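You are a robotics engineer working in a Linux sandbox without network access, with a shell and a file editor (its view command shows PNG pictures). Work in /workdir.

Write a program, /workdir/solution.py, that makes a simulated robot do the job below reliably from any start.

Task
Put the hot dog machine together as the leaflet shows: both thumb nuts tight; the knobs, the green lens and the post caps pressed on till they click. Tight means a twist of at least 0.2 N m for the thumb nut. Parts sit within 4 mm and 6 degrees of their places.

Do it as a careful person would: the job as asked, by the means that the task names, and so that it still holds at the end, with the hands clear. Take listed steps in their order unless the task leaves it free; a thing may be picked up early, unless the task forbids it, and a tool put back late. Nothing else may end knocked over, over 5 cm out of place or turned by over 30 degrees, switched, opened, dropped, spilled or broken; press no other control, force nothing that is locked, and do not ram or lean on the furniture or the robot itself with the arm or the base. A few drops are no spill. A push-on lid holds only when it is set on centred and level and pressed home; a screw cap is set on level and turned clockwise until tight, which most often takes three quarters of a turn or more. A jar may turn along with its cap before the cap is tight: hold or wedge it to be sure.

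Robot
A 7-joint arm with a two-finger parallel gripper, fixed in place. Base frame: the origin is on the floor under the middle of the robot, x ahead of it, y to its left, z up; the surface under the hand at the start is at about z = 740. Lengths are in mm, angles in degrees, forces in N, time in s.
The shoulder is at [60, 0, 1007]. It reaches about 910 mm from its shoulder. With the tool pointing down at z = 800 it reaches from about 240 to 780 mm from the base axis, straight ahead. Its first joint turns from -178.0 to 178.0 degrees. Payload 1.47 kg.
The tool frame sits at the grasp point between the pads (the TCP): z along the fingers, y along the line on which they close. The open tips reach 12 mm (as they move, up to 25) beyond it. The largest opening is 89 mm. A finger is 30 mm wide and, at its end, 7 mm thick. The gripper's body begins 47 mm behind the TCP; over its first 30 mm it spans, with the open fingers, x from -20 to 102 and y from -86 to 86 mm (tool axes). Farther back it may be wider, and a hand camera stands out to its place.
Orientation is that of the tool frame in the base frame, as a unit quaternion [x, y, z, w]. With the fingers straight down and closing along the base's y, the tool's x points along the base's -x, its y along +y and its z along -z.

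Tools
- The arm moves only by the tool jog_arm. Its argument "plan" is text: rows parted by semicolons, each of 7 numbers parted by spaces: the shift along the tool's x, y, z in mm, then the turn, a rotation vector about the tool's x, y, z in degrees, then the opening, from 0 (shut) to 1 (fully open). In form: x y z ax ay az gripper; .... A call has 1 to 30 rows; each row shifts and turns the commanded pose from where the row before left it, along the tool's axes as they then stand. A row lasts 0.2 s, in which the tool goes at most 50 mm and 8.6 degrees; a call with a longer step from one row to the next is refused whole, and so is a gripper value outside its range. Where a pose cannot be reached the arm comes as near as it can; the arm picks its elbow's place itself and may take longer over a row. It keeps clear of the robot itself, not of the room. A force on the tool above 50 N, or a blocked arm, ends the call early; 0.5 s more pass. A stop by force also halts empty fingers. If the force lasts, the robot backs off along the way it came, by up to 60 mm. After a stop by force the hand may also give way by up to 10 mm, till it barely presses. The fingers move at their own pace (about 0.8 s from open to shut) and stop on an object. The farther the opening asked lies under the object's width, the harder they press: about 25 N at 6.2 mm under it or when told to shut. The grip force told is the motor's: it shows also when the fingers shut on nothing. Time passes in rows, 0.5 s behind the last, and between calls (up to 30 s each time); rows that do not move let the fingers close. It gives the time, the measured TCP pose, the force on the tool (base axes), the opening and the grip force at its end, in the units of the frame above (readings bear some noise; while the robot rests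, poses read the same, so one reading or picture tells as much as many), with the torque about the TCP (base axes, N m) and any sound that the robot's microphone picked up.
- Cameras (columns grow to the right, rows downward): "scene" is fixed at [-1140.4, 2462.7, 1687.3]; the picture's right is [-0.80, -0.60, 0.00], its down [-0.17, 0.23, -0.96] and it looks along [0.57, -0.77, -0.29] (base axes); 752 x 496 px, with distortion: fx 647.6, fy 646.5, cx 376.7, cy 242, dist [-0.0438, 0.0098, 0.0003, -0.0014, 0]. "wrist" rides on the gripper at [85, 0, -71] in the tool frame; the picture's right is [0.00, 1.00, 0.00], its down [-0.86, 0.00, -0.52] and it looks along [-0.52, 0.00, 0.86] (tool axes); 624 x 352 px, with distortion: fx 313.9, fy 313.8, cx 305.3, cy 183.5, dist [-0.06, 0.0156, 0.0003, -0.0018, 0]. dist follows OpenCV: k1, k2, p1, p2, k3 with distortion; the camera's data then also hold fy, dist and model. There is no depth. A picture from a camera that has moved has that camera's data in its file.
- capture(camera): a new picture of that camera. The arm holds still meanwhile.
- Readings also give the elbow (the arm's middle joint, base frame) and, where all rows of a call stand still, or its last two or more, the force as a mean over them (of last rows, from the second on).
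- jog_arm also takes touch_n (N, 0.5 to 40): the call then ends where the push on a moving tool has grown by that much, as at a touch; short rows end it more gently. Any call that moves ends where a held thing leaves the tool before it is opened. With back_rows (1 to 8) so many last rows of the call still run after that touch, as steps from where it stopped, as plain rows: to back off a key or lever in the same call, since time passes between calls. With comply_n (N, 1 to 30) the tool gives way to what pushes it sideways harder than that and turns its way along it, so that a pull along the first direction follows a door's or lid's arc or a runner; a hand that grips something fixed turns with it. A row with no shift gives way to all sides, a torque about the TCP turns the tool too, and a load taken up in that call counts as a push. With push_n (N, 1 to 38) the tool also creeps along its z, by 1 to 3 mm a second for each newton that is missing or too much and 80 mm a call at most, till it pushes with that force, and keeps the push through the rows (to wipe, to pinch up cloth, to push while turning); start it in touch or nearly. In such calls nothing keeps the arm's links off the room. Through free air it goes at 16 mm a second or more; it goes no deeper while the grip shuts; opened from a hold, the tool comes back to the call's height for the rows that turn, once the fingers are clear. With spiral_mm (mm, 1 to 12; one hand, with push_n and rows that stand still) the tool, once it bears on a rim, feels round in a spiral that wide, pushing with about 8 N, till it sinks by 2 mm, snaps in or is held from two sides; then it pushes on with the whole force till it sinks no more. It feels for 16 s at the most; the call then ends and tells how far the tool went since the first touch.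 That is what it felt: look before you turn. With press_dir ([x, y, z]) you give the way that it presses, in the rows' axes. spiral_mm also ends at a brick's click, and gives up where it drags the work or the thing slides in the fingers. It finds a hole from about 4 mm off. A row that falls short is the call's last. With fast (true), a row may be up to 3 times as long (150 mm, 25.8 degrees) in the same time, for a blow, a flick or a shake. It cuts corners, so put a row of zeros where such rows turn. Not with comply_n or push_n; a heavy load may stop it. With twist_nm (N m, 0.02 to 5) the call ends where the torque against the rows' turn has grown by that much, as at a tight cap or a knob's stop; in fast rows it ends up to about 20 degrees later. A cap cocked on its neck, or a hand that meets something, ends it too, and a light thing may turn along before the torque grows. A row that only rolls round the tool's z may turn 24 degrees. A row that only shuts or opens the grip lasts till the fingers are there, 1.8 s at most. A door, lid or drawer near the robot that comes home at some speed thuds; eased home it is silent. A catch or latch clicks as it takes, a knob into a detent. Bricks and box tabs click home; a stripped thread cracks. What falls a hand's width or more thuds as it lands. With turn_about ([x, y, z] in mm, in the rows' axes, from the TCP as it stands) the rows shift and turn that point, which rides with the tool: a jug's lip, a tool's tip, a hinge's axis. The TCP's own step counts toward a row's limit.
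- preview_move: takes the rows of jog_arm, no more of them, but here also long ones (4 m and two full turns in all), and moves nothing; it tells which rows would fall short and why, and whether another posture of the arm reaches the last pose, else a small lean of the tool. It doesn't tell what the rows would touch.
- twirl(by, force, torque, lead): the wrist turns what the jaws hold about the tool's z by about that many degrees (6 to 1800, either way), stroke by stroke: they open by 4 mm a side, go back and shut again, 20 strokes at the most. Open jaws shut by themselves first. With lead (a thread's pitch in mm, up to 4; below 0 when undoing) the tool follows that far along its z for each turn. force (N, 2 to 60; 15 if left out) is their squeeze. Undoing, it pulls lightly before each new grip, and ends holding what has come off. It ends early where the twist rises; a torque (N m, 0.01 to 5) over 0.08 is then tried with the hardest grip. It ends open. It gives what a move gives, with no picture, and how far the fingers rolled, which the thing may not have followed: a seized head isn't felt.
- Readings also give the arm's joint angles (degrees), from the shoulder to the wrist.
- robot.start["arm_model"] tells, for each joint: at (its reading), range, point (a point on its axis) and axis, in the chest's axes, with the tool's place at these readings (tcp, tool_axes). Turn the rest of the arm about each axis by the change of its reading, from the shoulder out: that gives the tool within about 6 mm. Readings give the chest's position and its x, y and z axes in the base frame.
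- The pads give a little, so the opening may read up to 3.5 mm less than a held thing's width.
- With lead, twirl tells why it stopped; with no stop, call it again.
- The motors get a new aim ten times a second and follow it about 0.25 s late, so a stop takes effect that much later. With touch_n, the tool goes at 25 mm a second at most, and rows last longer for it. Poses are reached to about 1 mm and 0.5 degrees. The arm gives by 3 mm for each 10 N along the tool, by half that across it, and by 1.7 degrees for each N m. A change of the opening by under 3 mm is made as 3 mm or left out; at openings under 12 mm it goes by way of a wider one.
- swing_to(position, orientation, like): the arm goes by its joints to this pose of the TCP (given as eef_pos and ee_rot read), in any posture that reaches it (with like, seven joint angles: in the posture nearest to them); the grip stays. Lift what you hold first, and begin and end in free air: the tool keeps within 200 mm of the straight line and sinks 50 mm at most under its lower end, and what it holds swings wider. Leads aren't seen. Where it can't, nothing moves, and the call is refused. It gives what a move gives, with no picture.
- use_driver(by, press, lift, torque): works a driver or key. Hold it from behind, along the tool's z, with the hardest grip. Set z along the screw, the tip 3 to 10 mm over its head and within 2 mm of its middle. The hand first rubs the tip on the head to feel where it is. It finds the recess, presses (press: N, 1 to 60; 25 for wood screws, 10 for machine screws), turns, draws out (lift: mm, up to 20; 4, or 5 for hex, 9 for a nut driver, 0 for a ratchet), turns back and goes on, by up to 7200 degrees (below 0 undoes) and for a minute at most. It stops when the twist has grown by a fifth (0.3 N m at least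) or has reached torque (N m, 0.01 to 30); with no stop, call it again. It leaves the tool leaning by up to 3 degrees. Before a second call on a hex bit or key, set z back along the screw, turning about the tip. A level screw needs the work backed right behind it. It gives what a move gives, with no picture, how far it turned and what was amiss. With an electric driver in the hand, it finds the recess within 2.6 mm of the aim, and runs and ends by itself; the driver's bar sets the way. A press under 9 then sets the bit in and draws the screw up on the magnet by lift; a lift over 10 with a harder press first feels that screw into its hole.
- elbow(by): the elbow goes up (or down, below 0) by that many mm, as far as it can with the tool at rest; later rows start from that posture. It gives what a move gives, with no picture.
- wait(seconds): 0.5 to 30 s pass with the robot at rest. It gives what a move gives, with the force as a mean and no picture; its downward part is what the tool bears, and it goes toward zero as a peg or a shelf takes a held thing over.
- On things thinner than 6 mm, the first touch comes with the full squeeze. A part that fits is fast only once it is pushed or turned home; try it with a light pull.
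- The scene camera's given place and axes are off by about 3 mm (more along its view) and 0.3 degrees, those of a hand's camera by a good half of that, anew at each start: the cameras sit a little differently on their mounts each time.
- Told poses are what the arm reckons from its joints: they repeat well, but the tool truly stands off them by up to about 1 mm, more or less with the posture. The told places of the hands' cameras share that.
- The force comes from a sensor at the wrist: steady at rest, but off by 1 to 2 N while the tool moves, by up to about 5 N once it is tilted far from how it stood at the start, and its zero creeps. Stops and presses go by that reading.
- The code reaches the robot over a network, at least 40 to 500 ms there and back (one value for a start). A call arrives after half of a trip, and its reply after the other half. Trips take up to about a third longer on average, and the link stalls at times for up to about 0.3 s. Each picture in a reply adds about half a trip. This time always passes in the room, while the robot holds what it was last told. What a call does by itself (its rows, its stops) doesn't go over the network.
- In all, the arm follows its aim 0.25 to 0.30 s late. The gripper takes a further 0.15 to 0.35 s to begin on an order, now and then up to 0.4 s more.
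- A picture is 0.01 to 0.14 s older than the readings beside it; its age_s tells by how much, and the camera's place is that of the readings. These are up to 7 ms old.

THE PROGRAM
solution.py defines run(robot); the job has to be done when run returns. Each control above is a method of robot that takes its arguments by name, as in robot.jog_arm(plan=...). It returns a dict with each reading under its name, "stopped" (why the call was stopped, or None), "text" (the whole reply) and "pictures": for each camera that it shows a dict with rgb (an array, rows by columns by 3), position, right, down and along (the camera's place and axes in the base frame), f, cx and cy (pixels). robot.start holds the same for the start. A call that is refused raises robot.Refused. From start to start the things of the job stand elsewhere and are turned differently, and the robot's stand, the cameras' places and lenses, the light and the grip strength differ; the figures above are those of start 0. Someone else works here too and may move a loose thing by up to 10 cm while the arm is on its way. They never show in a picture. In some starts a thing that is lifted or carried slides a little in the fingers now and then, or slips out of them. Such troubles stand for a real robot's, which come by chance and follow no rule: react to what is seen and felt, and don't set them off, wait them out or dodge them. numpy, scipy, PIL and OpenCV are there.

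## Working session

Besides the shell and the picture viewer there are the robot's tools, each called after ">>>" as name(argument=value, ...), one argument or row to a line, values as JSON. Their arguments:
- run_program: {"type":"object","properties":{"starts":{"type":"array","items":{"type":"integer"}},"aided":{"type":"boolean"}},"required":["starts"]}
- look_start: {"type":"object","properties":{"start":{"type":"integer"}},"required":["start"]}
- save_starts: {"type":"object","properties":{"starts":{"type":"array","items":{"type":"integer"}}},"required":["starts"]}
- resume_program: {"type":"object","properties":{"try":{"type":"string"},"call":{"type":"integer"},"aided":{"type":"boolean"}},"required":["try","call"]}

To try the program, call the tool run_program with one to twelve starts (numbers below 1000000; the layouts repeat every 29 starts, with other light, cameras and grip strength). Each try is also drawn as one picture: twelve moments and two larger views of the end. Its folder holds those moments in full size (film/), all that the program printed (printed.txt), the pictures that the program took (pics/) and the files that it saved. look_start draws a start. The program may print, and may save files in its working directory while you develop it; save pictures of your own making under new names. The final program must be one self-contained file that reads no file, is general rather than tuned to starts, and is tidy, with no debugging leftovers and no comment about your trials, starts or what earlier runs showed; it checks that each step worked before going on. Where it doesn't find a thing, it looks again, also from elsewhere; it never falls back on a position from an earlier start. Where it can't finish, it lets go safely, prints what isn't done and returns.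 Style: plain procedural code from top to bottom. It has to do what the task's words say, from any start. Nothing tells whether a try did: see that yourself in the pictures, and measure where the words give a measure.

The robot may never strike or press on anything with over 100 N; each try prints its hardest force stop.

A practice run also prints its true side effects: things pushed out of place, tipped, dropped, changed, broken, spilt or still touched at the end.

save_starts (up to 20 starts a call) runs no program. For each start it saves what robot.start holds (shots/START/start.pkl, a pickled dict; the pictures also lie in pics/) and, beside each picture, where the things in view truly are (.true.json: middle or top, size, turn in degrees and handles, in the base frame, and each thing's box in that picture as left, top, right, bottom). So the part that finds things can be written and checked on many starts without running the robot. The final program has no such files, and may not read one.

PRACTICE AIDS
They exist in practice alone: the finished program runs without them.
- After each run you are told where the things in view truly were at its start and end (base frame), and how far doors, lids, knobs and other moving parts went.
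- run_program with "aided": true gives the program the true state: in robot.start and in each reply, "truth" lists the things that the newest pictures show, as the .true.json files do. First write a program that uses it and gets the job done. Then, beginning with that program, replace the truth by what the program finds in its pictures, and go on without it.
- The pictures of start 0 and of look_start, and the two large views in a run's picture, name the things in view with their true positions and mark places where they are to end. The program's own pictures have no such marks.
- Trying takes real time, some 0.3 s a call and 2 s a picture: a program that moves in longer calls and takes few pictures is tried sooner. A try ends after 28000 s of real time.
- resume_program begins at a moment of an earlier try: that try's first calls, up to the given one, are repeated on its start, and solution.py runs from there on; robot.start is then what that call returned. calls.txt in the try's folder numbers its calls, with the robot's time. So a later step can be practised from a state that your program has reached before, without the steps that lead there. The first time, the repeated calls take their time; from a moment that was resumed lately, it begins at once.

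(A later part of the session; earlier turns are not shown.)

```bash
cd /workdir; wc -l src/*; cat src/b_arm.py
```

```text
  256 src/a_shapes.py
  236 src/b_arm.py
  111 src/c_fit.py
  284 src/d_find.py
  153 src/e_plan.py
  201 src/f_survey.py
  422 src/g_steps.py
 1663 total
# ---------------------------------------------------------------- arm

class Mishap(Exception):
    """A step did not go as it should."""


class Lost(Exception):
    """A part is nowhere to be seen."""


def tool_pose():
    pose = shift(*now.reply['eef_pos'])
    pose[:3, :3] = Rotation.from_quat(now.reply['ee_rot']).as_matrix()
    return pose


def jog(steps, **options):
    """Runs rows with the present grip and keeps track of the pose that the arm has been told."""
    for first in range(0, len(steps), 30):
        rows = np.round(steps[first:first + 30], 3)
        plan = '; '.join(' '.join('%.3f' % value for value in (*row, now.grip / FULL_OPENING)) for row in rows)
        now.reply = now.robot.jog_arm(plan=plan, **options)
        now.clicked |= bool(now.reply.get('heard'))
        for row in rows:
            now.aim = now.aim @ step_pose(row)
        if now.reply['stopped'] or 'out of reach' in now.reply['text']:
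            now.aim = tool_pose()
            return False
    return True


def follow(poses, stride=45.0, **options):
    """Goes through the poses in straight lines; tells whether it got to the last one."""
    steps, here = [], now.aim
    for goal in poses:
        whole = step_between(here, goal)
        count = int(max(np.linalg.norm(whole[:3]) / stride, np.linalg.norm(whole[3:]) / 8)) + 1
        for left in range(count, 0, -1):
            steps.append(step_between(here, goal) / left)
            here = here @ step_pose(steps[-1])
    return jog(steps, **options)


def move(poses, stride=45.0):
    if not follow(poses, stride):
        raise Mishap('the arm was stopped on its way')


def set_grip(opening):
    now.grip = min(opening, FULL_OPENING)
    jog([np.zeros(6)] * 2)


def feel_down(depth, force=5.0, stride=3.0):
    """Goes straight down till something is felt; tells whether that happened."""
    start = now.aim
    if follow([shift(z=-depth) @ start], stride, touch_n=force):
        return False
    now.aim = shift(z=tool_pose()[2, 3] - start[2, 3]) @ start
    return True


def push_down(force, aside=np.zeros(3), **options):
    """Presses straight down with a force, while shifting aside if asked; the hand stays where that leaves it."""
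    axes = now.aim[:3, :3].copy()
    jog([np.r_[aside @ axes, 0, 0, 0]] + [np.zeros(6)] * 7, push_n=force, press_dir=(-axes[2]).tolist(), **options)
    now.aim = tool_pose()
    if not options:
        now.aim[:3, :3] = axes


def unwind():
    """Rolls the hand back to the middle of the last joint's range."""
    roll = -now.reply['joint angles'][6]
    jog([np.array([0, 0, 0, 0, 0, roll / 9])] * 9)


def wrist_distance(pose):
    """How far the wrist's centre is from the shoulder with the tool at this pose."""
    out = pose[:3, 3] - 247 * pose[:3, 2] - SHOULDER
    crank = np.r_[out[:2], 0]
    crank -= (crank @ pose[:3, 2]) * pose[:3, 2]
    return np.linalg.norm(out - 76 * crank / np.linalg.norm(crank))


def wrist_roll(pose):
    """The camera's side, counted from straight outward."""
    return wrapped(yaw_of(pose) - bearing(pose[:3, 3] - 247 * pose[:3, 2]))


def in_reach(pose, spare=0.0):
    return 132 + spare < wrist_distance(pose) < 642 - spare and abs(wrist_roll(pose)) < 171 - spare / 2


def drawn_in(pose):
    """The pose, shifted toward or away from the shoulder till the arm reaches it."""
    for _ in range(40):
        distance = wrist_distance(pose)
        if 132 < distance < 642:
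            break
        pose = frame(yaw=bearing(pose[:3, 3])) @ shift(5 if distance < 300 else -5) @ frame(yaw=-bearing(pose[:3, 3])) @ pose
    return pose


def swing(goal):
    """Goes to a pose by the joints, with the elbow up and the wrist unwound; tells whether there was such a way."""
    like = [float(bearing(goal[:3, 3])), 0, 0, 90, 0, 90, -float(wrist_roll(goal))]
    try:
        now.reply = now.robot.swing_to(position=goal[:3, 3].tolist(), orientation=Rotation.from_matrix(goal[:3, :3]).as_quat().tolist(), like=like)
    except now.robot.Refused:
        return False
    now.aim = tool_pose() if now.reply['stopped'] else goal
    return True


# ---------------------------------------------------------------- free room

@lru_cache(None)
def hand_points(opening):
    shape = hand_shape(opening)
    fingers = [solid for solid in shape if solid[2][2] > -5]
    return np.vstack([skin_points(shape, 13), skin_points(fingers, 5)])


def clearance(pose, points, without=()):
    """How near points that ride on the pose come to the things around, up to 15 mm, but for some things or kinds."""
    points, nearest = moved(pose, points), 15.0
    for thing in now.things:
        if not any(other is thing or other == thing.kind for other in (*without, now.held)):
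            local, (low, high) = moved(np.linalg.inv(thing.pose), points), bounds(thing.kind)
            local = local[((local > low - 20) & (local < high + 20)).all(1)]
            if len(local):
                nearest = min(nearest, distance_to(BULK[thing.kind], local).min())
    return nearest


def over_table(pose, opening):
    """How high the finger tips are over the table; the rest of the hand has to keep farther off."""
    points = hand_points(opening)
    return (moved(pose, points)[:, 2] - 0.1 * (tip_depth(opening) - points[:, 2])).min() - TABLE


def cells_of(points):
    return tuple(np.clip(points[:, :2] / 5 + 250, 0, 499).astype(int).T)


def height_map():
    """How high the things reach within 20 mm of each 5 mm cell of the table."""
    heights = np.full((500, 500), TABLE + 12, np.float32)
    for thing in now.things:
        if thing is not now.held and thing.kind != 'stand':
            points = moved(thing.pose, skin_of(thing.kind))
            np.maximum.at(heights, cells_of(points), points[:, 2])
    return cv2.dilate(heights, cv2.getStructuringElement(cv2.MORPH_ELLIPSE, (9, 9)))


def arc(start, goal, bulge):
    """Poses that swing round the shoulder from the start to the goal, bulging aside by so much on the way."""
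    ends = []
    for pose in (start, goal):
        angle, side = bearing(pose[:3, 3]), yaw_of(pose)
        roll = wrist_roll(pose) + wrapped(side - wrist_roll(pose) - angle)
        ends.append(np.r_[angle, np.linalg.norm(pose[:2, 3] - SHOULDER[:2]), pose[2, 3], roll, step_between(downward(side), pose)[3:]])
    change, chord = np.abs(ends[1] - ends[0]), goal[:3, 3] - start[:3, 3]
    aside = bulge * np.array([-chord[1], chord[0], 0]) / (apart(start, goal) + 1)
    count = int(max((apart(start, goal) + abs(bulge)) / 16, (change[0] + change[3:].max()) / 6.5)) + 2
    path = []
    for share, (angle, radius, z, roll, *tilt) in zip(np.linspace(0, np.pi, count), np.linspace(ends[0], ends[1], count)):
        spot = moved(frame(*SHOULDER[:2], z, angle), np.array([radius, 0, 0])) + aside * np.sin(share)
        path.append(drawn_in(shift(*spot) @ downward(bearing(spot) + roll) @ turn(*tilt)))
    return path


def lifted(path, points, heights):
    """The path, lifted till the points that ride on it clear the height map."""
    rise = np.array([(heights[cells_of(cloud)] + 20 - cloud[:, 2]).max() for cloud in (moved(pose, points) for pose in path)])
    rise[[0, -1]] = np.maximum(rise[[0, -1]], 0)
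    levels = np.array([pose[2, 3] for pose in path]) + (rise if now.held else np.maximum(rise, 0))
    steps = np.abs(np.subtract.outer(*[np.arange(len(path))] * 2))
    levels = (levels - (18 * np.maximum(steps - 1, 0) if now.held else 10 * np.maximum(steps - 3, 0))).max(1)
    return [drawn_in(shift(z=level - pose[2, 3]) @ pose) for pose, level in zip(path, levels)]


def within_table(spot):
    """How far a spot lies inside the part of the table that things have been seen on."""
    return cv2.pointPolygonTest(now.outline, spot[:2].tolist(), True)


def exposure(path, load):
    """A way counts for more the higher it takes a load, and it has to keep over the table and off the robot."""
    spots = np.array([pose[:3, 3] for pose in path])
    heights = np.array([moved(pose, load)[:, 2].min() - TABLE for pose in path])
    outside = np.array([max(-within_table(spot), 0) for spot in spots])
    cramped = np.maximum(330 - np.linalg.norm(spots[:, :2] - SHOULDER[:2], axis=1), 0)
    return (np.linalg.norm(np.diff(spots, axis=0), axis=1) * (heights + 30 * outside + 2 * cramped)[1:]).sum()


def travel(goal):
    """Takes the hand to the goal; what it holds is carried low and slowly, round tall things rather than over them."""
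    points, heights = hand_points(round(now.reply['opening'])), height_map()
    if now.held:
        load = moved(now.grasp, skin_of(now.held.kind))
        paths = [lifted(arc(now.aim, goal, bulge), np.vstack([points, load]), heights) for bulge in (0, 70, -70, 140, -140, 210, -210)]
        move(min(paths, key=lambda path: exposure(path, load)) + [goal], 24)
    else:
        move(lifted(arc(now.aim, goal, 0), points, heights) + [goal])
    for settled in (False, True):
        miss = step_between(tool_pose(), goal)
        if np.linalg.norm(miss[:3]) > 1.6 or np.linalg.norm(miss[3:]) > 0.55:
            now.aim = tool_pose() if settled else goal
            move([goal, goal], 10)


def twisted(limit):
    """Whether the elbow has strayed sideways by more than the limit, or the wrist has flipped over."""
    joints = now.reply['joint angles']
    return abs(joints[2]) > limit or abs(joints[4]) > 100 or joints[5] < 0


def straighten():
    """Takes the empty hand high up at a handy distance, and puts the arm into its plainest posture there."""
    pose = frame(*SHOULDER[:2], 1130, bearing(now.aim[:3, 3])) @ shift(460) @ downward(0)
    follow([drawn_in(shift(z=max(1070 - now.aim[2, 3], 0)) @ now.aim)])
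    follow(lifted(arc(now.aim, pose, 0), hand_points(FULL_OPENING), height_map()))
    swing(pose)


def go_to(goal):
    """Takes the empty hand to the goal and sets the arm's posture there."""
    if twisted(35):
        straighten()
    travel(goal)
    if twisted(8):
        swing(goal)
```

```bash
cd /workdir; cat src/g_steps.py
```

```text
# ---------------------------------------------------------------- handling a part

# From how far back a long part is looked at before it is gripped.
HOVER = {'roller': 150, 'tray': 120, 'strip': 80, 'cover': 90, 'pane': 110}
# Other poses that a part could be mistaken for from afar, in its own frame.
LIKENESSES = {'strip': [shift(-11.6), shift(11.6)], 'cover': [shift(y=14) @ turn(z=180)],
              'roller': [shift(z=12), shift(z=-12), turn(y=4), turn(y=-4)]}
# How well a long part has to fit a picture, since many of its edges still do after it has slid lengthwise.
CLEAR_FIT = {'tray': 0.55, 'cover': 0.5, 'strip': 0.45, 'post': 0.42}
CLICKING = ('lens', 'knob', 'cap')


def look_above(pose, kind):
    """A picture with the open hand drawn back from a grip pose."""
    return look_from(pose @ shift(z=-HOVER.get(kind, 60)), FULL_OPENING if kind in HOVER else 50)


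def in_holder(part):
    return part.kind in HOLDER_SLOTS and part.square


def refit(view, part, start):
    """A loose part's pose by a new picture, and how well it fits there."""
    if in_holder(part):
        return fit([view], part, STANDING_SPREAD[part.kind], start=start)
    return fit([view], part, [3, 3, 0, 0, 0, 1.5], start=start, pivot=shift(*middle_of(part.kind, start)))


def confirm(view, part, far, likenesses=()):
    """Sets a loose part's pose by a new picture; raises if it does not lie as it was thought to."""
    pose, quality = refit(view, part, part.pose)
    least = CLEAR_FIT.get(part.kind, 0.3) if part.square and now.daring < 4 else 0.3
    if quality < least or apart(pose, part.pose) > far or any(refit(view, part, pose @ other)[1] > quality + 0.08 for other in likenesses):
        raise Mishap('the %s is not where it was' % part.kind)
    part.pose = pose


def pick_up(plan):
    part = plan.part
    confirm(look_above(part.pose @ plan.pick, part.kind), part, 12, [] if part.examined else LIKENESSES.get(part.kind, []))
    goal = part.pose @ plan.pick
    if in_holder(part):
        tip, upright = shift(z=tip_depth(plan.width)), frame(yaw=yaw_of(part.pose)) @ plan.pick
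        goal = shift(*(goal @ tip)[:3, 3] - (upright @ tip)[:3, 3]) @ upright
    set_grip(plan.opening)
    travel(shift(z=34) @ goal)
    if feel_down(34, 6, 5):
        if tool_pose()[2, 3] > goal[2, 3] + 2.5:
            raise Mishap('the fingers met something beside the %s' % part.kind)
        move([shift(z=1) @ now.aim])
    if part.kind != 'roller' and not obscured(now.aim, part):
        confirm(take_view(), part, 5)
    set_grip(0)
    if abs(now.reply['opening'] - plan.width) > 3.6:
        set_grip(plan.opening)
        raise Mishap('the fingers missed the %s' % part.kind)
    offset = step_between(tool_pose(), part.pose @ plan.pick) * [1, 0, 1, 0, 1, 0]
    now.held, now.width, now.grasp = part, plan.width, step_pose(offset) @ np.linalg.inv(plan.hand)
    now.origin = part.pose @ plan.pick @ np.linalg.inv(plan.hand)
    move([shift(z=16) @ now.aim], 8)


def holding(pose):
    """The tool's pose that puts the held part at a pose."""
    return pose @ np.linalg.inv(now.grasp)


def height_above(place):
    return (tool_pose() @ now.grasp)[2, 3] - place[2, 3]


def still_held():
    return abs(now.reply['opening'] - now.width) < 3.6


def check_hold():
    if not still_held():
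        raise Mishap('the %s slipped out of the fingers' % now.held.kind)


def let_go(pose):
    """Opens the fingers as far as there is room, leaving the part at a pose, and draws them off."""
    part = now.held
    part.pose, now.held = pose, None
    gaps = [gap for gap in (4, 3) if clearance(now.aim, hand_points(now.width + 2 * gap), [part]) > 1
            and distance_to(SHAPES[part.kind], moved(np.linalg.inv(now.grasp), hand_points(now.width + 2 * gap))).min() > 2]
    set_grip(now.width + 2 * max(gaps, default=2))
    top, from_under = moved(pose, skin_of(part.kind))[:, 2].max(), now.aim @ shift(z=-25 * now.aim[2, 1] ** 2)
    move([from_under, shift(z=max(top + 20 - TABLE - over_table(from_under, now.width), 10)) @ from_under], 12)


def set_down(pose):
    travel(holding(shift(z=22) @ pose))
    check_hold()
    feel_down(30, 3, 3)
    let_go(pose)


def has_entered(kind, height):
    return height < (ENTRY[kind] + ENTERED.get(kind, 0)) / 2


def see_held():
    """Sees how the held part sits in the fingers now, as it may have slid down or tipped."""
    view, part = take_view(), now.held
    pads = view.tool @ shift(z=tip_depth(now.width) - 8)
    starts = [shift(z=-slide) @ pads @ turn(y=tip) @ np.linalg.inv(pads) @ view.tool @ now.grasp for slide, tip in product((0, 4, 8), (0, -4, 4))]
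    fits = [fit([view], part, [3, 0, 3, 0, 2, 0], start=start, pivot=pads) for start in starts]
    pose, quality = max(fits, key=lambda option: option[1])
    if quality > 0.5:
        now.grasp = np.linalg.inv(view.tool) @ pose


def lower_into(place, kind):
    """Lowers the held part by touch, and feels round for the way in if it stops short."""
    part = now.held
    for spiral, twist in ((3, 0), (4, 5), (6, -5)):
        # The square foot of a post that has fallen may be turned a little more than was seen.
        travel(holding(shift(z=ENTRY[kind] + 16) @ place @ turn(z=twist * (kind == 'post' and part.examined))))
        now.clicked = sank = False
        feel_down(ENTRY[kind] + 22, 5, 2)
        check_hold()
        if height_above(place) > ENTERED.get(kind, 0) + (12 if kind == 'tray' else 2.5):
            push_down(10, spiral_mm=spiral)
            sank = 'it sank' in str(now.reply['stopped'])
            check_hold()
        if has_entered(kind, height_above(place)) or (now.clicked and kind in CLICKING) or (sank and kind == 'strip'):
            return
        move([shift(z=14) @ now.aim], 8)
        if part.kind == 'post':
            see_held()
    raise Mishap('the %s did not go in' % part.kind)


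def pressing_pose(part):
    """Where the shut finger tips rest on top of the part; for a click, the hand stands as upright as it can there."""
    x = moved(np.linalg.inv(part.pose), now.aim[:3, 3] + tip_depth(0) * now.aim[:3, 2])[0]
    spot = {'cover': (45, 0, 23), 'strip': (24 * np.sign(x), 0, 28), 'lens': (0, 0, 14.3)}.get(part.kind, (0, 0, bounds(part.kind)[1][2]))
    upright = downward(yaw_of(now.aim))
    for share in (0, 0.5, 1) if part.kind in CLICKING else (1,):
        axes = upright @ turn(*share * step_between(upright, now.aim)[3:])
        press = shift(*moved(part.pose, np.array(spot))) @ axes @ shift(np.clip(200 * axes[2, 0], -13, 13), 0, -tip_depth(0))
        if in_reach(press, 8) and clearance(press, hand_points(0), [part]) > 2:
            break
    return press


def press_on(part):
    """Feels with the shut fingers whether the part sits as deep as it should, and presses it if it has to click or stands high."""
    press = pressing_pose(part)
    set_grip(0)
    for force in (30, 38) if part.kind in CLICKING else (None, 12):
        move([shift(z=ENTERED.get(part.kind, 0) + 9) @ press], 15)
        touched = feel_down(ENTERED.get(part.kind, 0) + 14, 4, 2)
        if touched and force:
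            push_down(force)
            if part.kind in CLICKING and not now.clicked:
                push_down(force, np.array(now.reply['contact_force']) * [0.15, 0.15, 0])
        excess = tool_pose()[2, 3] - press[2, 3]
        move([shift(z=20) @ press], 15)
        if touched and abs(excess) < 2.6 and (now.clicked or part.kind not in CLICKING):
            return
    raise Mishap('the %s does not sit right' % part.kind)


def screw_tight(nut):
    """Spins the nut down its stud till the wrist has felt it take well over the twist that is asked."""
    side, turned = bearing(nut.pose[:3, 3]), 0

    def over_nut(height):
        return shift(*nut.pose[:3, 3] + [0, 0, height]) @ downward(side) @ shift(z=-tip_depth(26))

    travel(over_nut(32))
    set_grip(35)
    for _ in range(14):
        move([over_nut(3 + max(ENTERED['nut'] - turned / 360, 0))], 10)
        now.reply = now.robot.twirl(by=720 if turned < 2000 else 240, force=20, torque=0.3 if turned < 2700 else 0.25, lead=1.0)
        now.aim, tight = tool_pose(), 'torque asked' in str(now.reply['stopped'])
        turned += float(now.reply['fingers rolled'])
        set_grip(35)
        unwind()
        if tight:
            move([over_nut(32)], 12)
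            return
    raise Mishap('the nut did not get tight')


def view_post(post, tool):
    """Sees how a post in the machine leans, with the hand turned like the tool pose; gives the picture."""
    view = look_above(shift(*top_of(post) - tool[:3, 3]) @ tool, 'post')
    post.pose, _ = fit([view], post, [0.3, 0.3, 0, 2, 2, 0], near=top_of(post))
    return view


def top_of(post):
    return moved(post.pose, np.array([0, 0, 150]))


def find_groove(middle, sideways, heights, end):
    """Lets one corner of the pane into its post's groove by short trials; tells whether it went in."""
    def hold_pane(height):
        heights[end] = height
        slopes = np.degrees([heights[1] - heights[0], sideways[0] - sideways[1]]) / 296
        move([holding(middle @ shift(6 * end - 3, np.mean(sideways), np.mean(heights)) @ turn(0, *slopes))], 5)
        return np.array(now.reply['moment']) @ middle[:3, 1]

    for sideways[end] in (0, 0.8, -0.8, 1.6, -1.6, 2.4, -2.4, 0.4, -0.4, 1.2, -1.2, 3.2, -3.2):
        at_rest = hold_pane(3)
        if all(abs(hold_pane(height) - at_rest) < 0.08 for height in (0, -1.5, -3, -4.5, -6)):
            return True
        hold_pane(3)
    return False


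def lower_pane(place, tops):
    """Feels for the posts' tops with the pane's edge, then lets it into the grooves, one corner after the other."""
    travel(holding(shift(z=ENTRY['pane'] + 16) @ place))
    tops = sorted(tops, key=lambda top: -top @ place[:3, 0])
    middle = frame(*np.mean(tops, 0), np.degrees(np.arctan2(*(tops[0] - tops[1])[1::-1])))
    for _ in range(3):
        move([holding(middle @ shift(0, 4.5, 14))], 10)
        if feel_down(24, 6, 2):
            now.grasp = now.grasp @ step_pose(step_between(tool_pose() @ now.grasp, middle) * [0, 0, 1, 0, 1, 0])
            move([shift(z=7) @ now.aim])
            sideways, heights = [0, 0], [3, 9]
            if all(find_groove(middle, sideways, heights, end) for end in (0, 1)):
                move([middle @ shift(-3) @ np.linalg.inv(middle) @ now.aim], 3)
                feel_down(ENTRY['pane'], 6, 4)
        check_hold()
        if height_above(place) < 8:
            return
        move([shift(z=20 - height_above(middle)) @ now.aim], 10)
    raise Mishap('the pane did not go into the grooves')


def sits_on(part, place):
    """Whether a small part is on its pin already; it may be fast there, and must not be pulled."""
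    return part.kind in ROUND and tilt_of(part.pose) < 15 and apart(part.pose, place) < 5 and has_entered(part.kind, part.pose[2, 3] - place[2, 3])


def fit_part(plan):
    """Takes a part to its place, makes it fast and checks it there."""
    part, place = plan.part, plan.place
    posts = [thing for thing in now.things if thing.kind == 'post' and thing.done]
    if part.kind == 'pane':
        for post in posts:
            view_post(post, place @ plan.hand)
    if part.kind == 'cap':
        post = min(posts, key=lambda post: apart(post.pose, place))
        view_post(post, place @ plan.hand)
        place = shift(*(top_of(post) - place[:3, 3]) * [1, 1, 0]) @ place
    if sits_on(part, place):
        part.pose = place
        travel(shift(z=40) @ place @ plan.hand)
    else:
        pick_up(plan)
        if part.kind == 'pane':
            lower_pane(place, [top_of(post) for post in posts])
        else:
            lower_into(place, part.kind)
        let_go(place)
    if part.kind == 'nut':
        screw_tight(part)
    press_on(part)


def looks_right(plan, place):
    """Sees what can't be felt: whether the tray lies in the middle of its well, and a post's groove faces the other post."""
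    part = plan.part
    if part.kind == 'tray':
        part.pose, _ = refit(look_above(plan.place @ plan.hand, 'tray'), part, plan.place)
        return apart(part.pose, place) < 2 + 0.4 * now.daring
    if part.kind == 'post':
        part.pose = plan.place @ turn(z=groove_turn(part, [view_post(part, downward(bearing(place[:3, 3])))], 90))
        return np.allclose(part.pose, place)
    return True


def plan_stroke(part, spot, heading, length):
    """How the shut fingers can push a part at a spot along a heading: the cost, the pose to start from and the stroke."""
    way, poses = turn(z=heading)[:3, 0], []
    for side, pitch in product(range(0, 360, 90), (0, 15, 30, 45, -30, -45)):
        pose = shift(*spot) @ downward(heading + side, pitch) @ shift(z=-tip_depth(0))
        pose = shift(z=spot[2] - TABLE - over_table(pose, 0)) @ pose
        while distance_to(SHAPES[part.kind], moved(np.linalg.inv(part.pose) @ pose, hand_points(0))).min() < 6:
            pose = shift(*-3 * way) @ pose
        if all(in_reach(later) and clearance(later, hand_points(0), [part]) > 1 for later in (shift(*s * length * way) @ pose for s in (0.5, 1))):
            poses.append(pose)
    best = best_pose(poses, part, 0, (0,), 1)
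    return best and (best[0], best[1], length * way)


def plan_sweep(cover):
    """A stroke that sweeps a cover upright which has keeled over on the table."""
    heights = moved(cover.pose, skin_of('cover'))[:, 2]
    if cover.kind != 'cover' or not 25 < tilt_of(cover.pose) < 110 or heights.min() > TABLE + 4:
        return None
    heading = np.degrees(np.arctan2(-cover.pose[1, 2], -cover.pose[0, 2]))
    if clearance(shift(*25 * turn(z=heading)[:3, 0]) @ cover.pose, skin_of('cover'), [cover]) > 0:
        return plan_stroke(cover, np.r_[middle_of('cover', cover.pose)[:2], heights.max() - 5], heading, 42)


def plan_shove(part):
    """A stroke that pushes a part out of a corner where the fingers can't get round it."""
    middle, skin, options = middle_of(part.kind, part.pose), moved(part.pose, skin_of(part.kind)), []
    reach, hand = skin[np.linalg.norm(skin - middle, axis=1).argmax()] - middle, hand_points(40)
    sides = np.degrees(np.arctan2(reach[1], reach[0])) + np.arange(0, 360, 30 if part.kind in ROUND else 180)
    for heading in range(0, 360, 15):
        way = turn(z=heading)[:3, 0]
        if within_table(middle + 60 * way) > 0 and all(clearance(shift(*length * way + [0, 0, 3]), skin, [part]) > 0 for length in (15, 30, 45)):
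            room = sum(max(clearance(shift(*middle + length * way + [0, 0, 25]) @ downward(side), hand, [part]) for side in sides) for length in (40, 80))
            for share in (0,) if part.kind in ROUND else (0, -0.6, 0.6):
                spot = middle + share * reach
                spot[2] = skin[np.linalg.norm((skin - spot)[:, :2], axis=1) < 20, 2].min() + 3
                if stroke := plan_stroke(part, spot, heading, 46):
                    options.append((stroke[0] - room + 10 * abs(share), *stroke[1:]))
    return min(options, key=lambda option: option[0], default=None)


def push_along(start, stroke):
    go_to(shift(z=40) @ start)
    set_grip(0)
    if not feel_down(40, 6, 5):
        follow([shift(*stroke) @ now.aim], 4, touch_n=8)
    move([shift(z=40) @ now.aim], 15)


# ---------------------------------------------------------------- the job

def back_off():
    """After a mishap: finds out whether the part is still held, and draws the hand up."""
    stuck = 'out of reach' in now.reply['text']
    if now.held:
        set_grip(0)
        now.held.pose = tool_pose() @ now.grasp
        now.held = now.held if still_held() else None
    follow([drawn_in(shift(z=25) @ now.aim)], 10)
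    if stuck and not now.held:
        straighten()


def put_back():
    """Sets the held part down where it came from, or on the free patch if that was no good place."""
    part = now.held
    if in_holder(part):
        lower_into(now.origin, 'holder')
        let_go(now.origin)
    else:
        put = None if part.square else best_put(part, np.linalg.inv(now.grasp), now.width, table_spots(part.kind, tilts_for(part)[0]), True)
        set_down(put[1] if put else now.origin)
    return True


def find_again():
    """Empties the hand and sees where the part that was being handled lies now."""
    if now.held:
        put_back()
    part, now.target = now.target, None
    now.things = [thing for thing in now.things if thing is not part]
    now.lost[part.kind] = middle_of(part.kind, part.pose)
    search(part.kind)


def cheapest(plans):
    return min(filter(None, plans), key=lambda plan: plan.cost, default=None)


def do_step(kind, place):
    """Puts a part of the kind in its place, or else makes one easier to take; tells whether the place is filled."""
    if now.target:
        find_again()
    if not loose(kind) and not persist(4, search, kind):
        raise Lost('no %s was found' % kind)
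    parts = [part for part in loose(kind) if part.examined] or loose(kind)
    if now.free_patch is None:
        now.free_patch = frame(*parts[0].pose[:2, 3], TABLE, yaw_of(parts[0].pose))
    as_it_lies = kind in ('tray', 'roller', 'post') and now.chance.uniform(2, 8) > now.daring
    ready = [part for part in parts if part.square or as_it_lies or sits_on(part, place)]
    fitting = cheapest(plan_fitting(part, place) for part in ready)
    plan = fitting or cheapest(map(plan_setting_down, parts))
    part = now.target = plan.part if plan else parts[0]
    if fitting:
        fit_part(plan)
        part.done, part.square, part.examined, now.target = looks_right(plan, place), True, True, None
    elif stroke := plan_sweep(part) or (not plan and part.examined and part.kind != 'pane' and plan_shove(part)):
        push_along(*stroke[1:])
    elif plan:
        pick_up(plan)
        set_down(plan.place)
    else:
        raise Mishap('there is no way to grip the %s' % kind)
    return part.done


def persist(tries, action, *arguments):
    """Repeats an action, each time a little differently, till it tells that it is done."""
    for attempt in range(tries):
        now.daring = min(attempt, 5)
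        try:
            if action(*arguments):
                return True
        except Mishap as mishap:
            print('Trouble:', mishap)
            back_off()
    return False


def run(robot):
    now.robot, now.reply, now.grip, now.clicked, now.chance = robot, robot.start, FULL_OPENING, False, np.random.default_rng(0)
    now.aim, now.held, now.target, now.free_patch, now.lost = tool_pose(), None, None, None, {}
    steps = places()
    try:
        if persist(4, survey):
            while steps and persist(16, do_step, steps[0][0], now.machine.pose @ steps[0][1]):
                steps.pop(0)
    except Lost as loss:
        print('Trouble:', loss)
    if now.held and not persist(2, put_back):
        feel_down(400, 3, 5)
        set_grip(now.width + 6)
    follow([drawn_in(shift(z=1100 - now.aim[2, 3]) @ now.aim)])
    print('Not done: ' + ', '.join(kind for kind, _ in steps) if steps else 'The hot dog machine is put together.')
```

```bash
cd /workdir; cat tmp/mast_extra.py; cat src/zlog.py 2>/dev/null || cat zlog.py; ls runs/044_start225; tail -60 runs/044_start225/notes.txt | cut -c1-220
```

```text
def run(robot):
    now.robot, now.reply, now.grip, now.clicked, now.chance = robot, robot.start, 25, False, np.random.default_rng(0)
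    now.aim, now.held, now.target, now.daring = tool_pose(), None, None, 0
    now.things=[];out=open('mast.txt','w')
    def P(r,b,z): return frame(*SHOULDER[:2],z,b)@shift(r)@downward(0)
    def st(): return 'j%s e%s %s'%(np.round(now.reply['joint angles']).astype(int),np.round(now.reply['elbow']).astype(int),(now.reply['stopped'] or '')[:70]+(' REACH' if 'out of reach' in now.reply['text'] else ''))
    def say(*a): print(*a,file=out,flush=True)
    def elbow(by):
        try: now.reply=robot.elbow(by=by);say('    elbow',by,st(),np.round(step_between(now.aim,tool_pose()),1))
        except robot.Refused as e: say('    elbow refused',str(e)[:100])
    for mode in ('plain','radial','radial+elbow'):
      for r,b in ((219,-28),(219,-45),(245,-35),(200,-15)):
        for b0 in (-55,15):
            if not swing(P(560,b0,1000)): say('no swing')
            follow([P(560,b0,960)])
            if mode=='plain': follow(arc(now.aim,P(r,b,1000),0),24)
            else:
                follow(arc(now.aim,P(340,b,1000),0),24)
                if 'elbow' in mode: say('    via',st());elbow(200)
                follow([P(r,b,1000)],24)
            say(mode,r,b,'from',b0,st())
            feel_down(40,5,2)
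            if now.reply['stopped'] or 'out of reach' in now.reply['text']:
                say('    down',st(),now.aim[:3,3].round());elbow(-30)
                follow([shift(z=20)@now.aim],10);say('    up',st())
            for k in range(4):
                if follow([P(400,bearing(now.aim[:3,3]),1010)],24): break
                say('    out',st(),now.aim[:3,3].round())


# ===== dev instrumentation =====
import pickle,sys,time,traceback
np.set_printoptions(precision=1,suppress=True,linewidth=220)
LOG=[];LINES=[];NCALL=[0]
def note(*a): LINES.append('%3d %4.0f '%(NCALL[0],now.reply['time_s'])+' '.join(str(x) for x in a))
def _who(n=2): return sys._getframe(n).f_code.co_name
class _Rob:
    def __init__(s,r): s.r=r;s.start=r.start;s.Refused=r.Refused
    def __getattr__(s,k):
        f=getattr(s.r,k)
        def g(**kw):
            try: r=f(**kw)
            except s.Refused as e:
                note('   REFUSED',k,str(e)[:80],np.array(now.reply['joint angles']),now.aim[:3,3].round());raise
            NCALL[0]+=1
            if k!='capture':
                ex={a:b for a,b in r.items() if a in('heard','fingers rolled','strokes','the tool went since the first touch')}
                if r['stopped'] and not('touch_n' in kw and 'force on the tool changed' in r['stopped']) or ex or 'out of reach' in r['text'] or 'push_n' in kw: note('   .',k,{a:b for a,b in kw.items() if a in('touch_n','push_n','spiral_mm','by')},(r['stopped'] or '')[:90],'REACH %s %s'%(np.array(r['joint angles']).round(),r['text'].split('arm can:')[-1][:70].replace('\n',' ')) if 'out of reach' in r['text'] else '',ex,'F',r['contact_force'],'M',r['moment'],'open',r['opening'])
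            return r
        return g
def take_view():
    r=now.robot.capture(camera='wrist');v=make_view(r['pictures']['wrist'],now.reply['eef_pos'],now.reply['opening'])
    tag='%s/%s %s'%(_who(),_who(3),now.target.kind if now.target else '')
    pic=dict(r['pictures']['wrist']);pic['rgb']=cv2.imencode('.jpg',np.asarray(pic['rgb'])[...,::-1],[1,97,cv2.IMWRITE_JPEG_SAMPLING_FACTOR,cv2.IMWRITE_JPEG_SAMPLING_FACTOR_444])[1]
    LOG.append(dict(tag=tag,call=NCALL[0],pic=pic,tool=v.tool,opening=v.opening,mount=now.mount,truth=r.get('truth'),colour=getattr(now,'table_colour',None),patch=now.free_patch,grip=now.grip,aim=now.aim,joints=now.reply['joint angles'],
        things=[(t.kind,v.tool@now.grasp if t is now.held else t.pose,t is now.held,t.done) for t in now.things],square=[t.square for t in now.things]));v.n=len(LOG)-1
    return v
_fit=fit
def fit(views,thing,spread,*a,**k):
    p0=k.get('start',thing.pose);p,q=_fit(views,thing,spread,*a,**k)
    if _who() not in('find','settle','sift','see_held') and _who(3) not in('<genexpr>','see_held'): note('  fit',_who(),thing.kind,'v%d'%views[-1].n,step_between(p0,p),'q%.2f'%q)
    return p,q
_find=find
def find(area,kind,wanted,*a,**k):
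    F=_find(area,kind,wanted,*a,**k);note(' find',kind,'%d/%d'%(len(F),wanted),[(t.pose[:3,3].round().astype(int).tolist(),round(yaw_of(t.pose))) for t in F])
    if len(F)<wanted: print('find',kind,len(F),'of',wanted)
    return F
_exa=examine
def examine(kind,middle):
    r=_exa(kind,middle);p=now.things[-1];note(' examine',kind,middle[:3,3].round(),'v%d'%(len(LOG)-3),r,*((middle_of(kind,p.pose).round(),'yaw %.0f tilt %.0f'%(yaw_of(p.pose),tilt_of(p.pose)),p.square,'q%.2f'%LASTQ[0]) if r else ('q%.2f'%LASTQ[0],)))
    T=[t for t in LOG[-2]['truth'] or [] if t['name'].endswith(kind) and np.linalg.norm(t['centre']-middle[:3,3])<60]
    if T: note('     truth',[(t['centre'],t['yaw'],t['tilt']) for t in T])
    return r
LASTQ=[0];_set=settle
def settle(*a,**k):
    r=_set(*a,**k);LASTQ[0]=r[0];return r
_pick=pick_up
def pick_up(plan):
    note('==',plan.part.kind,'at',plan.part.pose[:3,3].round(),'cost %.1f open %.0f'%(plan.cost,plan.opening),'roll %.0f %.0f'%(wrist_roll(plan.part.pose@plan.pick),wrist_roll(plan.place@plan.hand)),'lean %.0f %.0f'%(lean_of(plan.part.pose@plan.pick),lean_of(plan.place@plan.hand)),_who());now.dev_place=plan.place
    _pick(plan);note('  held',now.reply['opening'],'F',now.reply['contact_force'])
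_sh=see_held
def see_held():
    g=now.grasp;_sh();p=tool_pose()@now.grasp
    T=[(t['centre'],t['yaw'],t['tilt']) for t in LOG[-1]['truth'] or [] if t['name'].endswith(now.held.kind) and np.linalg.norm(t['centre']-middle_of(now.held.kind,p))<40]
    note('  see_held v%d'%(len(LOG)-1),step_between(g,now.grasp),'mid',middle_of(now.held.kind,p),'tilt %.1f'%tilt_of(p),'truth',T)
_str=straighten
def straighten():
    j=np.array(now.reply['joint angles']).round();p=now.aim[:3,3].round();_str();note('  straighten',_who(),p,j,'->',np.array(now.reply['joint angles']).round())
_sw=push_along
def push_along(*a): note('== stroke',a[0][:3,3].round(),'lean %.0f'%lean_of(a[0]),a[1].round());_sw(*a)
_gt=groove_turn
def groove_turn(*a):
    r=_gt(*a);note('  groove',r);return r
def _after(name):
    f=globals()[name]
    def g(*a,**k):
        r=f(*a,**k)
        if _who()=='press_on': note('  ',name,r,'excess %.1f'%(tool_pose()[2,3]-sys._getframe(1).f_locals['press'][2,3]))
        if now.held and _who()!='pick_up': note('  ',name,r,step_between(now.dev_place,tool_pose()@now.grasp))
        if name=='holds_twist': note('  twist',r,now.reply['moment'],'z %.1f'%(tool_pose()[2,3]-25-now.dev_place[2,3]))
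        return r
    globals()[name]=g
for _n in('feel_down','push_down'): _after(_n)
_Mis=Mishap.__init__
def _mi(s,*a): _Mis(s,*a);note('!! MISHAP',*a,'tool',tool_pose()[:3,3].round(),'open',now.reply['opening'])
Mishap.__init__=_mi
_run=run
def run(robot):
    now.reply=robot.start;t0=time.process_time()
    try: _run(_Rob(robot))
    except Exception: print(traceback.format_exc()[-900:])
    finally:
        print('done',sum(t.done for t in now.things),'calls',NCALL[0],'pics',len(LOG),'cpu %.0f'%(time.process_time()-t0))
        pickle.dump(LOG,open('log.pkl','wb'));open('notes.txt','w').write('\n'.join(LINES)+'\n')
calls.txt
film
film.png
log.pkl
notes.txt
pics
printed.txt
solution.py
578 1750    . jog_arm {'push_n': 10, 'spiral_mm': 3} stopped in row 1: the arm was blocked (arm near the robot's body); the commanded pose is n  {} F [-0.3, 0.0, -0.1] M [-0.01, -0.06, -0.02] open 24.8
578 1751    push_down None [ 0.2  0.1 10.6  0.  -0.1 -0.1]
579 1751    . jog_arm {} stopped in row 1: the arm was blocked (arm near the robot's body); the commanded pose is n  {} F [-0.3, 0.2, -0.1] M [-0.05, -0.06, -0.02] open 24.8
579 1752 !! MISHAP the arm was stopped on its way tool [ 254. -102.  973.] open 24.8
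581 1753    . jog_arm {} stopped in row 1: the arm was blocked (arm near the robot's body); the commanded pose is n  {} F [-0.5, -0.1, 0.0] M [0.0, -0.08, -0.02] open 24.8
582 1754    . jog_arm {} stopped in row 1: the arm was blocked (arm near the robot's body); the commanded pose is n  {} F [-0.3, 0.0, -0.1] M [-0.01, -0.06, -0.02] open 24.8
582 1756 !! MISHAP the arm was stopped on its way tool [ 254. -102.  973.] open 24.8
584 1757    . jog_arm {} stopped in row 1: the arm was blocked (arm near the robot's body); the commanded pose is n  {} F [-0.4, 0.2, -0.1] M [-0.04, -0.07, -0.02] open 24.8
585 1758    . jog_arm {} stopped in row 1: the arm was blocked (arm near the robot's body); the commanded pose is n  {} F [-0.4, 0.0, -0.4] M [-0.01, -0.07, -0.03] open 24.8
585 1759 !! MISHAP the arm was stopped on its way tool [ 254. -102.  973.] open 24.8
587 1760    . jog_arm {} stopped in row 1: the arm was blocked (forearm on the robot's body); the commanded pose is  {} F [-0.4, 0.1, -0.3] M [-0.02, -0.07, -0.03] open 24.8
588 1762    . jog_arm {} stopped in row 1: the arm was blocked (forearm on the robot's body); the commanded pose is  {} F [-0.2, 0.0, -0.1] M [-0.01, -0.04, -0.03] open 24.8
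588 1763 !! MISHAP the arm was stopped on its way tool [ 254. -102.  973.] open 24.8
590 1764    . jog_arm {} stopped in row 1: the arm was blocked (forearm on the robot's body); the commanded pose is  {} F [-0.5, 0.2, -0.2] M [-0.04, -0.08, -0.03] open 24.8
591 1765    . jog_arm {} stopped in row 1: the arm was blocked (forearm on the robot's body); the commanded pose is  {} F [-0.6, 0.1, -0.1] M [-0.03, -0.09, -0.03] open 24.8
591 1766 !! MISHAP the arm was stopped on its way tool [ 254. -103.  974.] open 24.8
593 1768    . jog_arm {} stopped in row 1: the arm was blocked (forearm on the robot's body); the commanded pose is  {} F [-0.5, 0.1, -0.1] M [-0.03, -0.09, -0.03] open 24.8
594 1769    . jog_arm {} stopped in row 1: the arm was blocked (forearm on the robot's body); the commanded pose is  {} F [-0.3, 0.0, -0.3] M [-0.01, -0.05, -0.03] open 24.8
594 1770 !! MISHAP the arm was stopped on its way tool [ 254. -104.  974.] open 24.8
596 1771    . jog_arm {} stopped in row 1: the arm was blocked (forearm on the robot's body); the commanded pose is  {} F [-0.5, 0.0, -0.3] M [-0.01, -0.08, -0.03] open 24.8
597 1772    . jog_arm {} stopped in row 1: the arm was blocked (forearm on the robot's body); the commanded pose is  {} F [-0.2, -0.1, -0.1] M [0.01, -0.03, -0.02] open 24.8
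597 1773 !! MISHAP the arm was stopped on its way tool [ 252. -105.  975.] open 24.8
599 1775    . jog_arm {} stopped in row 1: the arm was blocked (forearm on the robot's body); the commanded pose is  {} F [-0.3, 0.0, -0.1] M [-0.01, -0.05, -0.02] open 24.8
600 1776    . jog_arm {} stopped in row 1: the arm was blocked (forearm on the robot's body); the commanded pose is  {} F [-0.5, 0.0, -0.3] M [-0.02, -0.08, -0.02] open 24.8
600 1777 !! MISHAP the arm was stopped on its way tool [ 252. -106.  975.] open 24.8
602 1778    . jog_arm {} stopped in row 1: the arm was blocked (forearm on the robot's body); the commanded pose is  {} F [-0.2, 0.2, -0.2] M [-0.03, -0.03, -0.02] open 24.8
603 1779    . jog_arm {} stopped in row 1: the arm was blocked (forearm on the robot's body); the commanded pose is  {} F [-0.2, 0.2, -0.2] M [-0.04, -0.03, -0.02] open 24.8
603 1780 !! MISHAP the arm was stopped on its way tool [ 251. -107.  976.] open 24.8
605 1782    . jog_arm {} stopped in row 1: the arm was blocked (forearm on the robot's body); the commanded pose is  {} F [0.2, 0.2, -0.2] M [-0.04, 0.02, -0.03] open 24.8
606 1783    . jog_arm {} stopped in row 1: the arm was blocked (forearm on the robot's body); the commanded pose is  {} F [0.0, 0.1, -0.1] M [-0.03, -0.01, -0.03] open 24.8
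606 1784 !! MISHAP the arm was stopped on its way tool [ 251. -108.  976.] open 24.8
608 1786    . jog_arm {} stopped in row 2: the arm was blocked (forearm on the robot's body); the commanded pose is  {} F [-0.4, 0.0, -0.1] M [-0.01, -0.07, -0.02] open 24.8
609 1787    . jog_arm {} stopped in row 1: the arm was blocked (forearm on the robot's body); the commanded pose is  {} F [-0.3, -0.1, 0.0] M [0.0, -0.06, -0.02] open 24.8
609 1788 !! MISHAP the arm was stopped on its way tool [ 251. -109.  977.] open 24.8
611 1789    . jog_arm {} stopped in row 1: the arm was blocked (forearm on the robot's body); the commanded pose is  {} F [-0.3, -0.1, 0.0] M [0.0, -0.06, -0.02] open 24.8
612 1790    . jog_arm {} stopped in row 2: the arm was blocked (forearm on the robot's body); the commanded pose is  {} F [-0.2, -0.1, -0.4] M [0.01, -0.03, -0.03] open 24.8
612 1791 !! MISHAP the arm was stopped on its way tool [ 250. -111.  977.] open 24.8
614 1793    . jog_arm {} stopped in row 2: the arm was blocked (forearm on the robot's body); the commanded pose is  {} F [-0.2, 0.1, 0.0] M [-0.03, -0.03, -0.02] open 24.8
615 1794    . jog_arm {} stopped in row 1: the arm was blocked (forearm on the robot's body); the commanded pose is  {} F [-0.2, 0.1, 0.0] M [-0.02, -0.04, -0.02] open 24.8
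615 1795 !! MISHAP the arm was stopped on its way tool [ 248. -112.  978.] open 24.8
617 1796    . jog_arm {} stopped in row 1: the arm was blocked (forearm on the robot's body); the commanded pose is  {} F [-0.4, 0.1, 0.0] M [-0.02, -0.07, -0.02] open 24.8
618 1798    . jog_arm {} stopped in row 1: the arm was blocked (forearm on the robot's body); the commanded pose is  {} F [-0.4, 0.1, 0.0] M [-0.03, -0.07, -0.02] open 24.8
618 1799 !! MISHAP the arm was stopped on its way tool [ 247. -114.  978.] open 24.8
620 1800    . jog_arm {} stopped in row 1: the arm was blocked (forearm on the robot's body); the commanded pose is  {} F [-0.5, 0.0, -0.1] M [0.0, -0.09, -0.02] open 24.8
621 1801    . jog_arm {} stopped in row 1: the arm was blocked (forearm on the robot's body); the commanded pose is  {} F [-0.3, 0.0, -0.3] M [-0.01, -0.05, -0.02] open 24.8
621 1802 !! MISHAP the arm was stopped on its way tool [ 246. -114.  978.] open 24.8
623 1804    . jog_arm {} stopped in row 1: the arm was blocked (forearm on the robot's body); the commanded pose is  {} F [-0.3, 0.1, -0.2] M [-0.02, -0.05, -0.02] open 24.8
624 1805    . jog_arm {} stopped in row 1: the arm was blocked (forearm on the robot's body); the commanded pose is  {} F [-0.3, 0.2, -0.2] M [-0.03, -0.05, -0.02] open 24.8
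624 1806 !! MISHAP the arm was stopped on its way tool [ 246. -115.  978.] open 24.8
626 1807    . jog_arm {} stopped in row 2: the arm was blocked (forearm on the robot's body); the commanded pose is  {} F [-0.3, 0.2, -0.2] M [-0.03, -0.05, -0.03] open 24.8
627 1808    . jog_arm {} stopped in row 2: the arm was blocked (forearm on the robot's body); the commanded pose is  {} F [-0.3, 0.1, -0.2] M [-0.02, -0.06, -0.03] open 24.8
627 1810 !! MISHAP the arm was stopped on its way tool [ 245. -117.  978.] open 24.8
629 1811    . jog_arm {} stopped in row 1: the arm was blocked (forearm on the robot's body); the commanded pose is  {} F [-0.2, 0.1, -0.1] M [-0.02, -0.03, -0.03] open 24.8
630 1812    . jog_arm {} stopped in row 1: the arm was blocked (forearm on the robot's body); the commanded pose is  {} F [-0.2, 0.3, -0.2] M [-0.05, -0.04, -0.03] open 24.8
630 1813 !! MISHAP the arm was stopped on its way tool [ 244. -118.  978.] open 24.8
632 1814    . jog_arm {} stopped in row 1: the arm was blocked (forearm on the robot's body); the commanded pose is  {} F [-0.2, 0.4, -0.1] M [-0.06, -0.04, -0.03] open 24.8
633 1815    . jog_arm {'touch_n': 3} stopped in row 4: the arm was blocked (forearm on the robot's body); the commanded pose is  {} F [-0.8, -0.1, 1.3] M [-0.02, -0.1, -0.02] open 24.8
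633 1817    feel_down True [  0.3 -19.9   7.8  -1.6  -0.3  -2.2]
634 1817    . jog_arm {}   {'heard': 'thud, thud'} F [-0.5, 0.1, 0.0] M [-0.03, -0.09, -0.03] open 30.8
635 1819    . jog_arm {} stopped in row 1: the arm was blocked (arm near the robot's body); the commanded pose is n  {'heard': 'thud'} F [-0.5, 0.1, 0.2] M [-0.02, -0.08, -0.03] open 30.8
```

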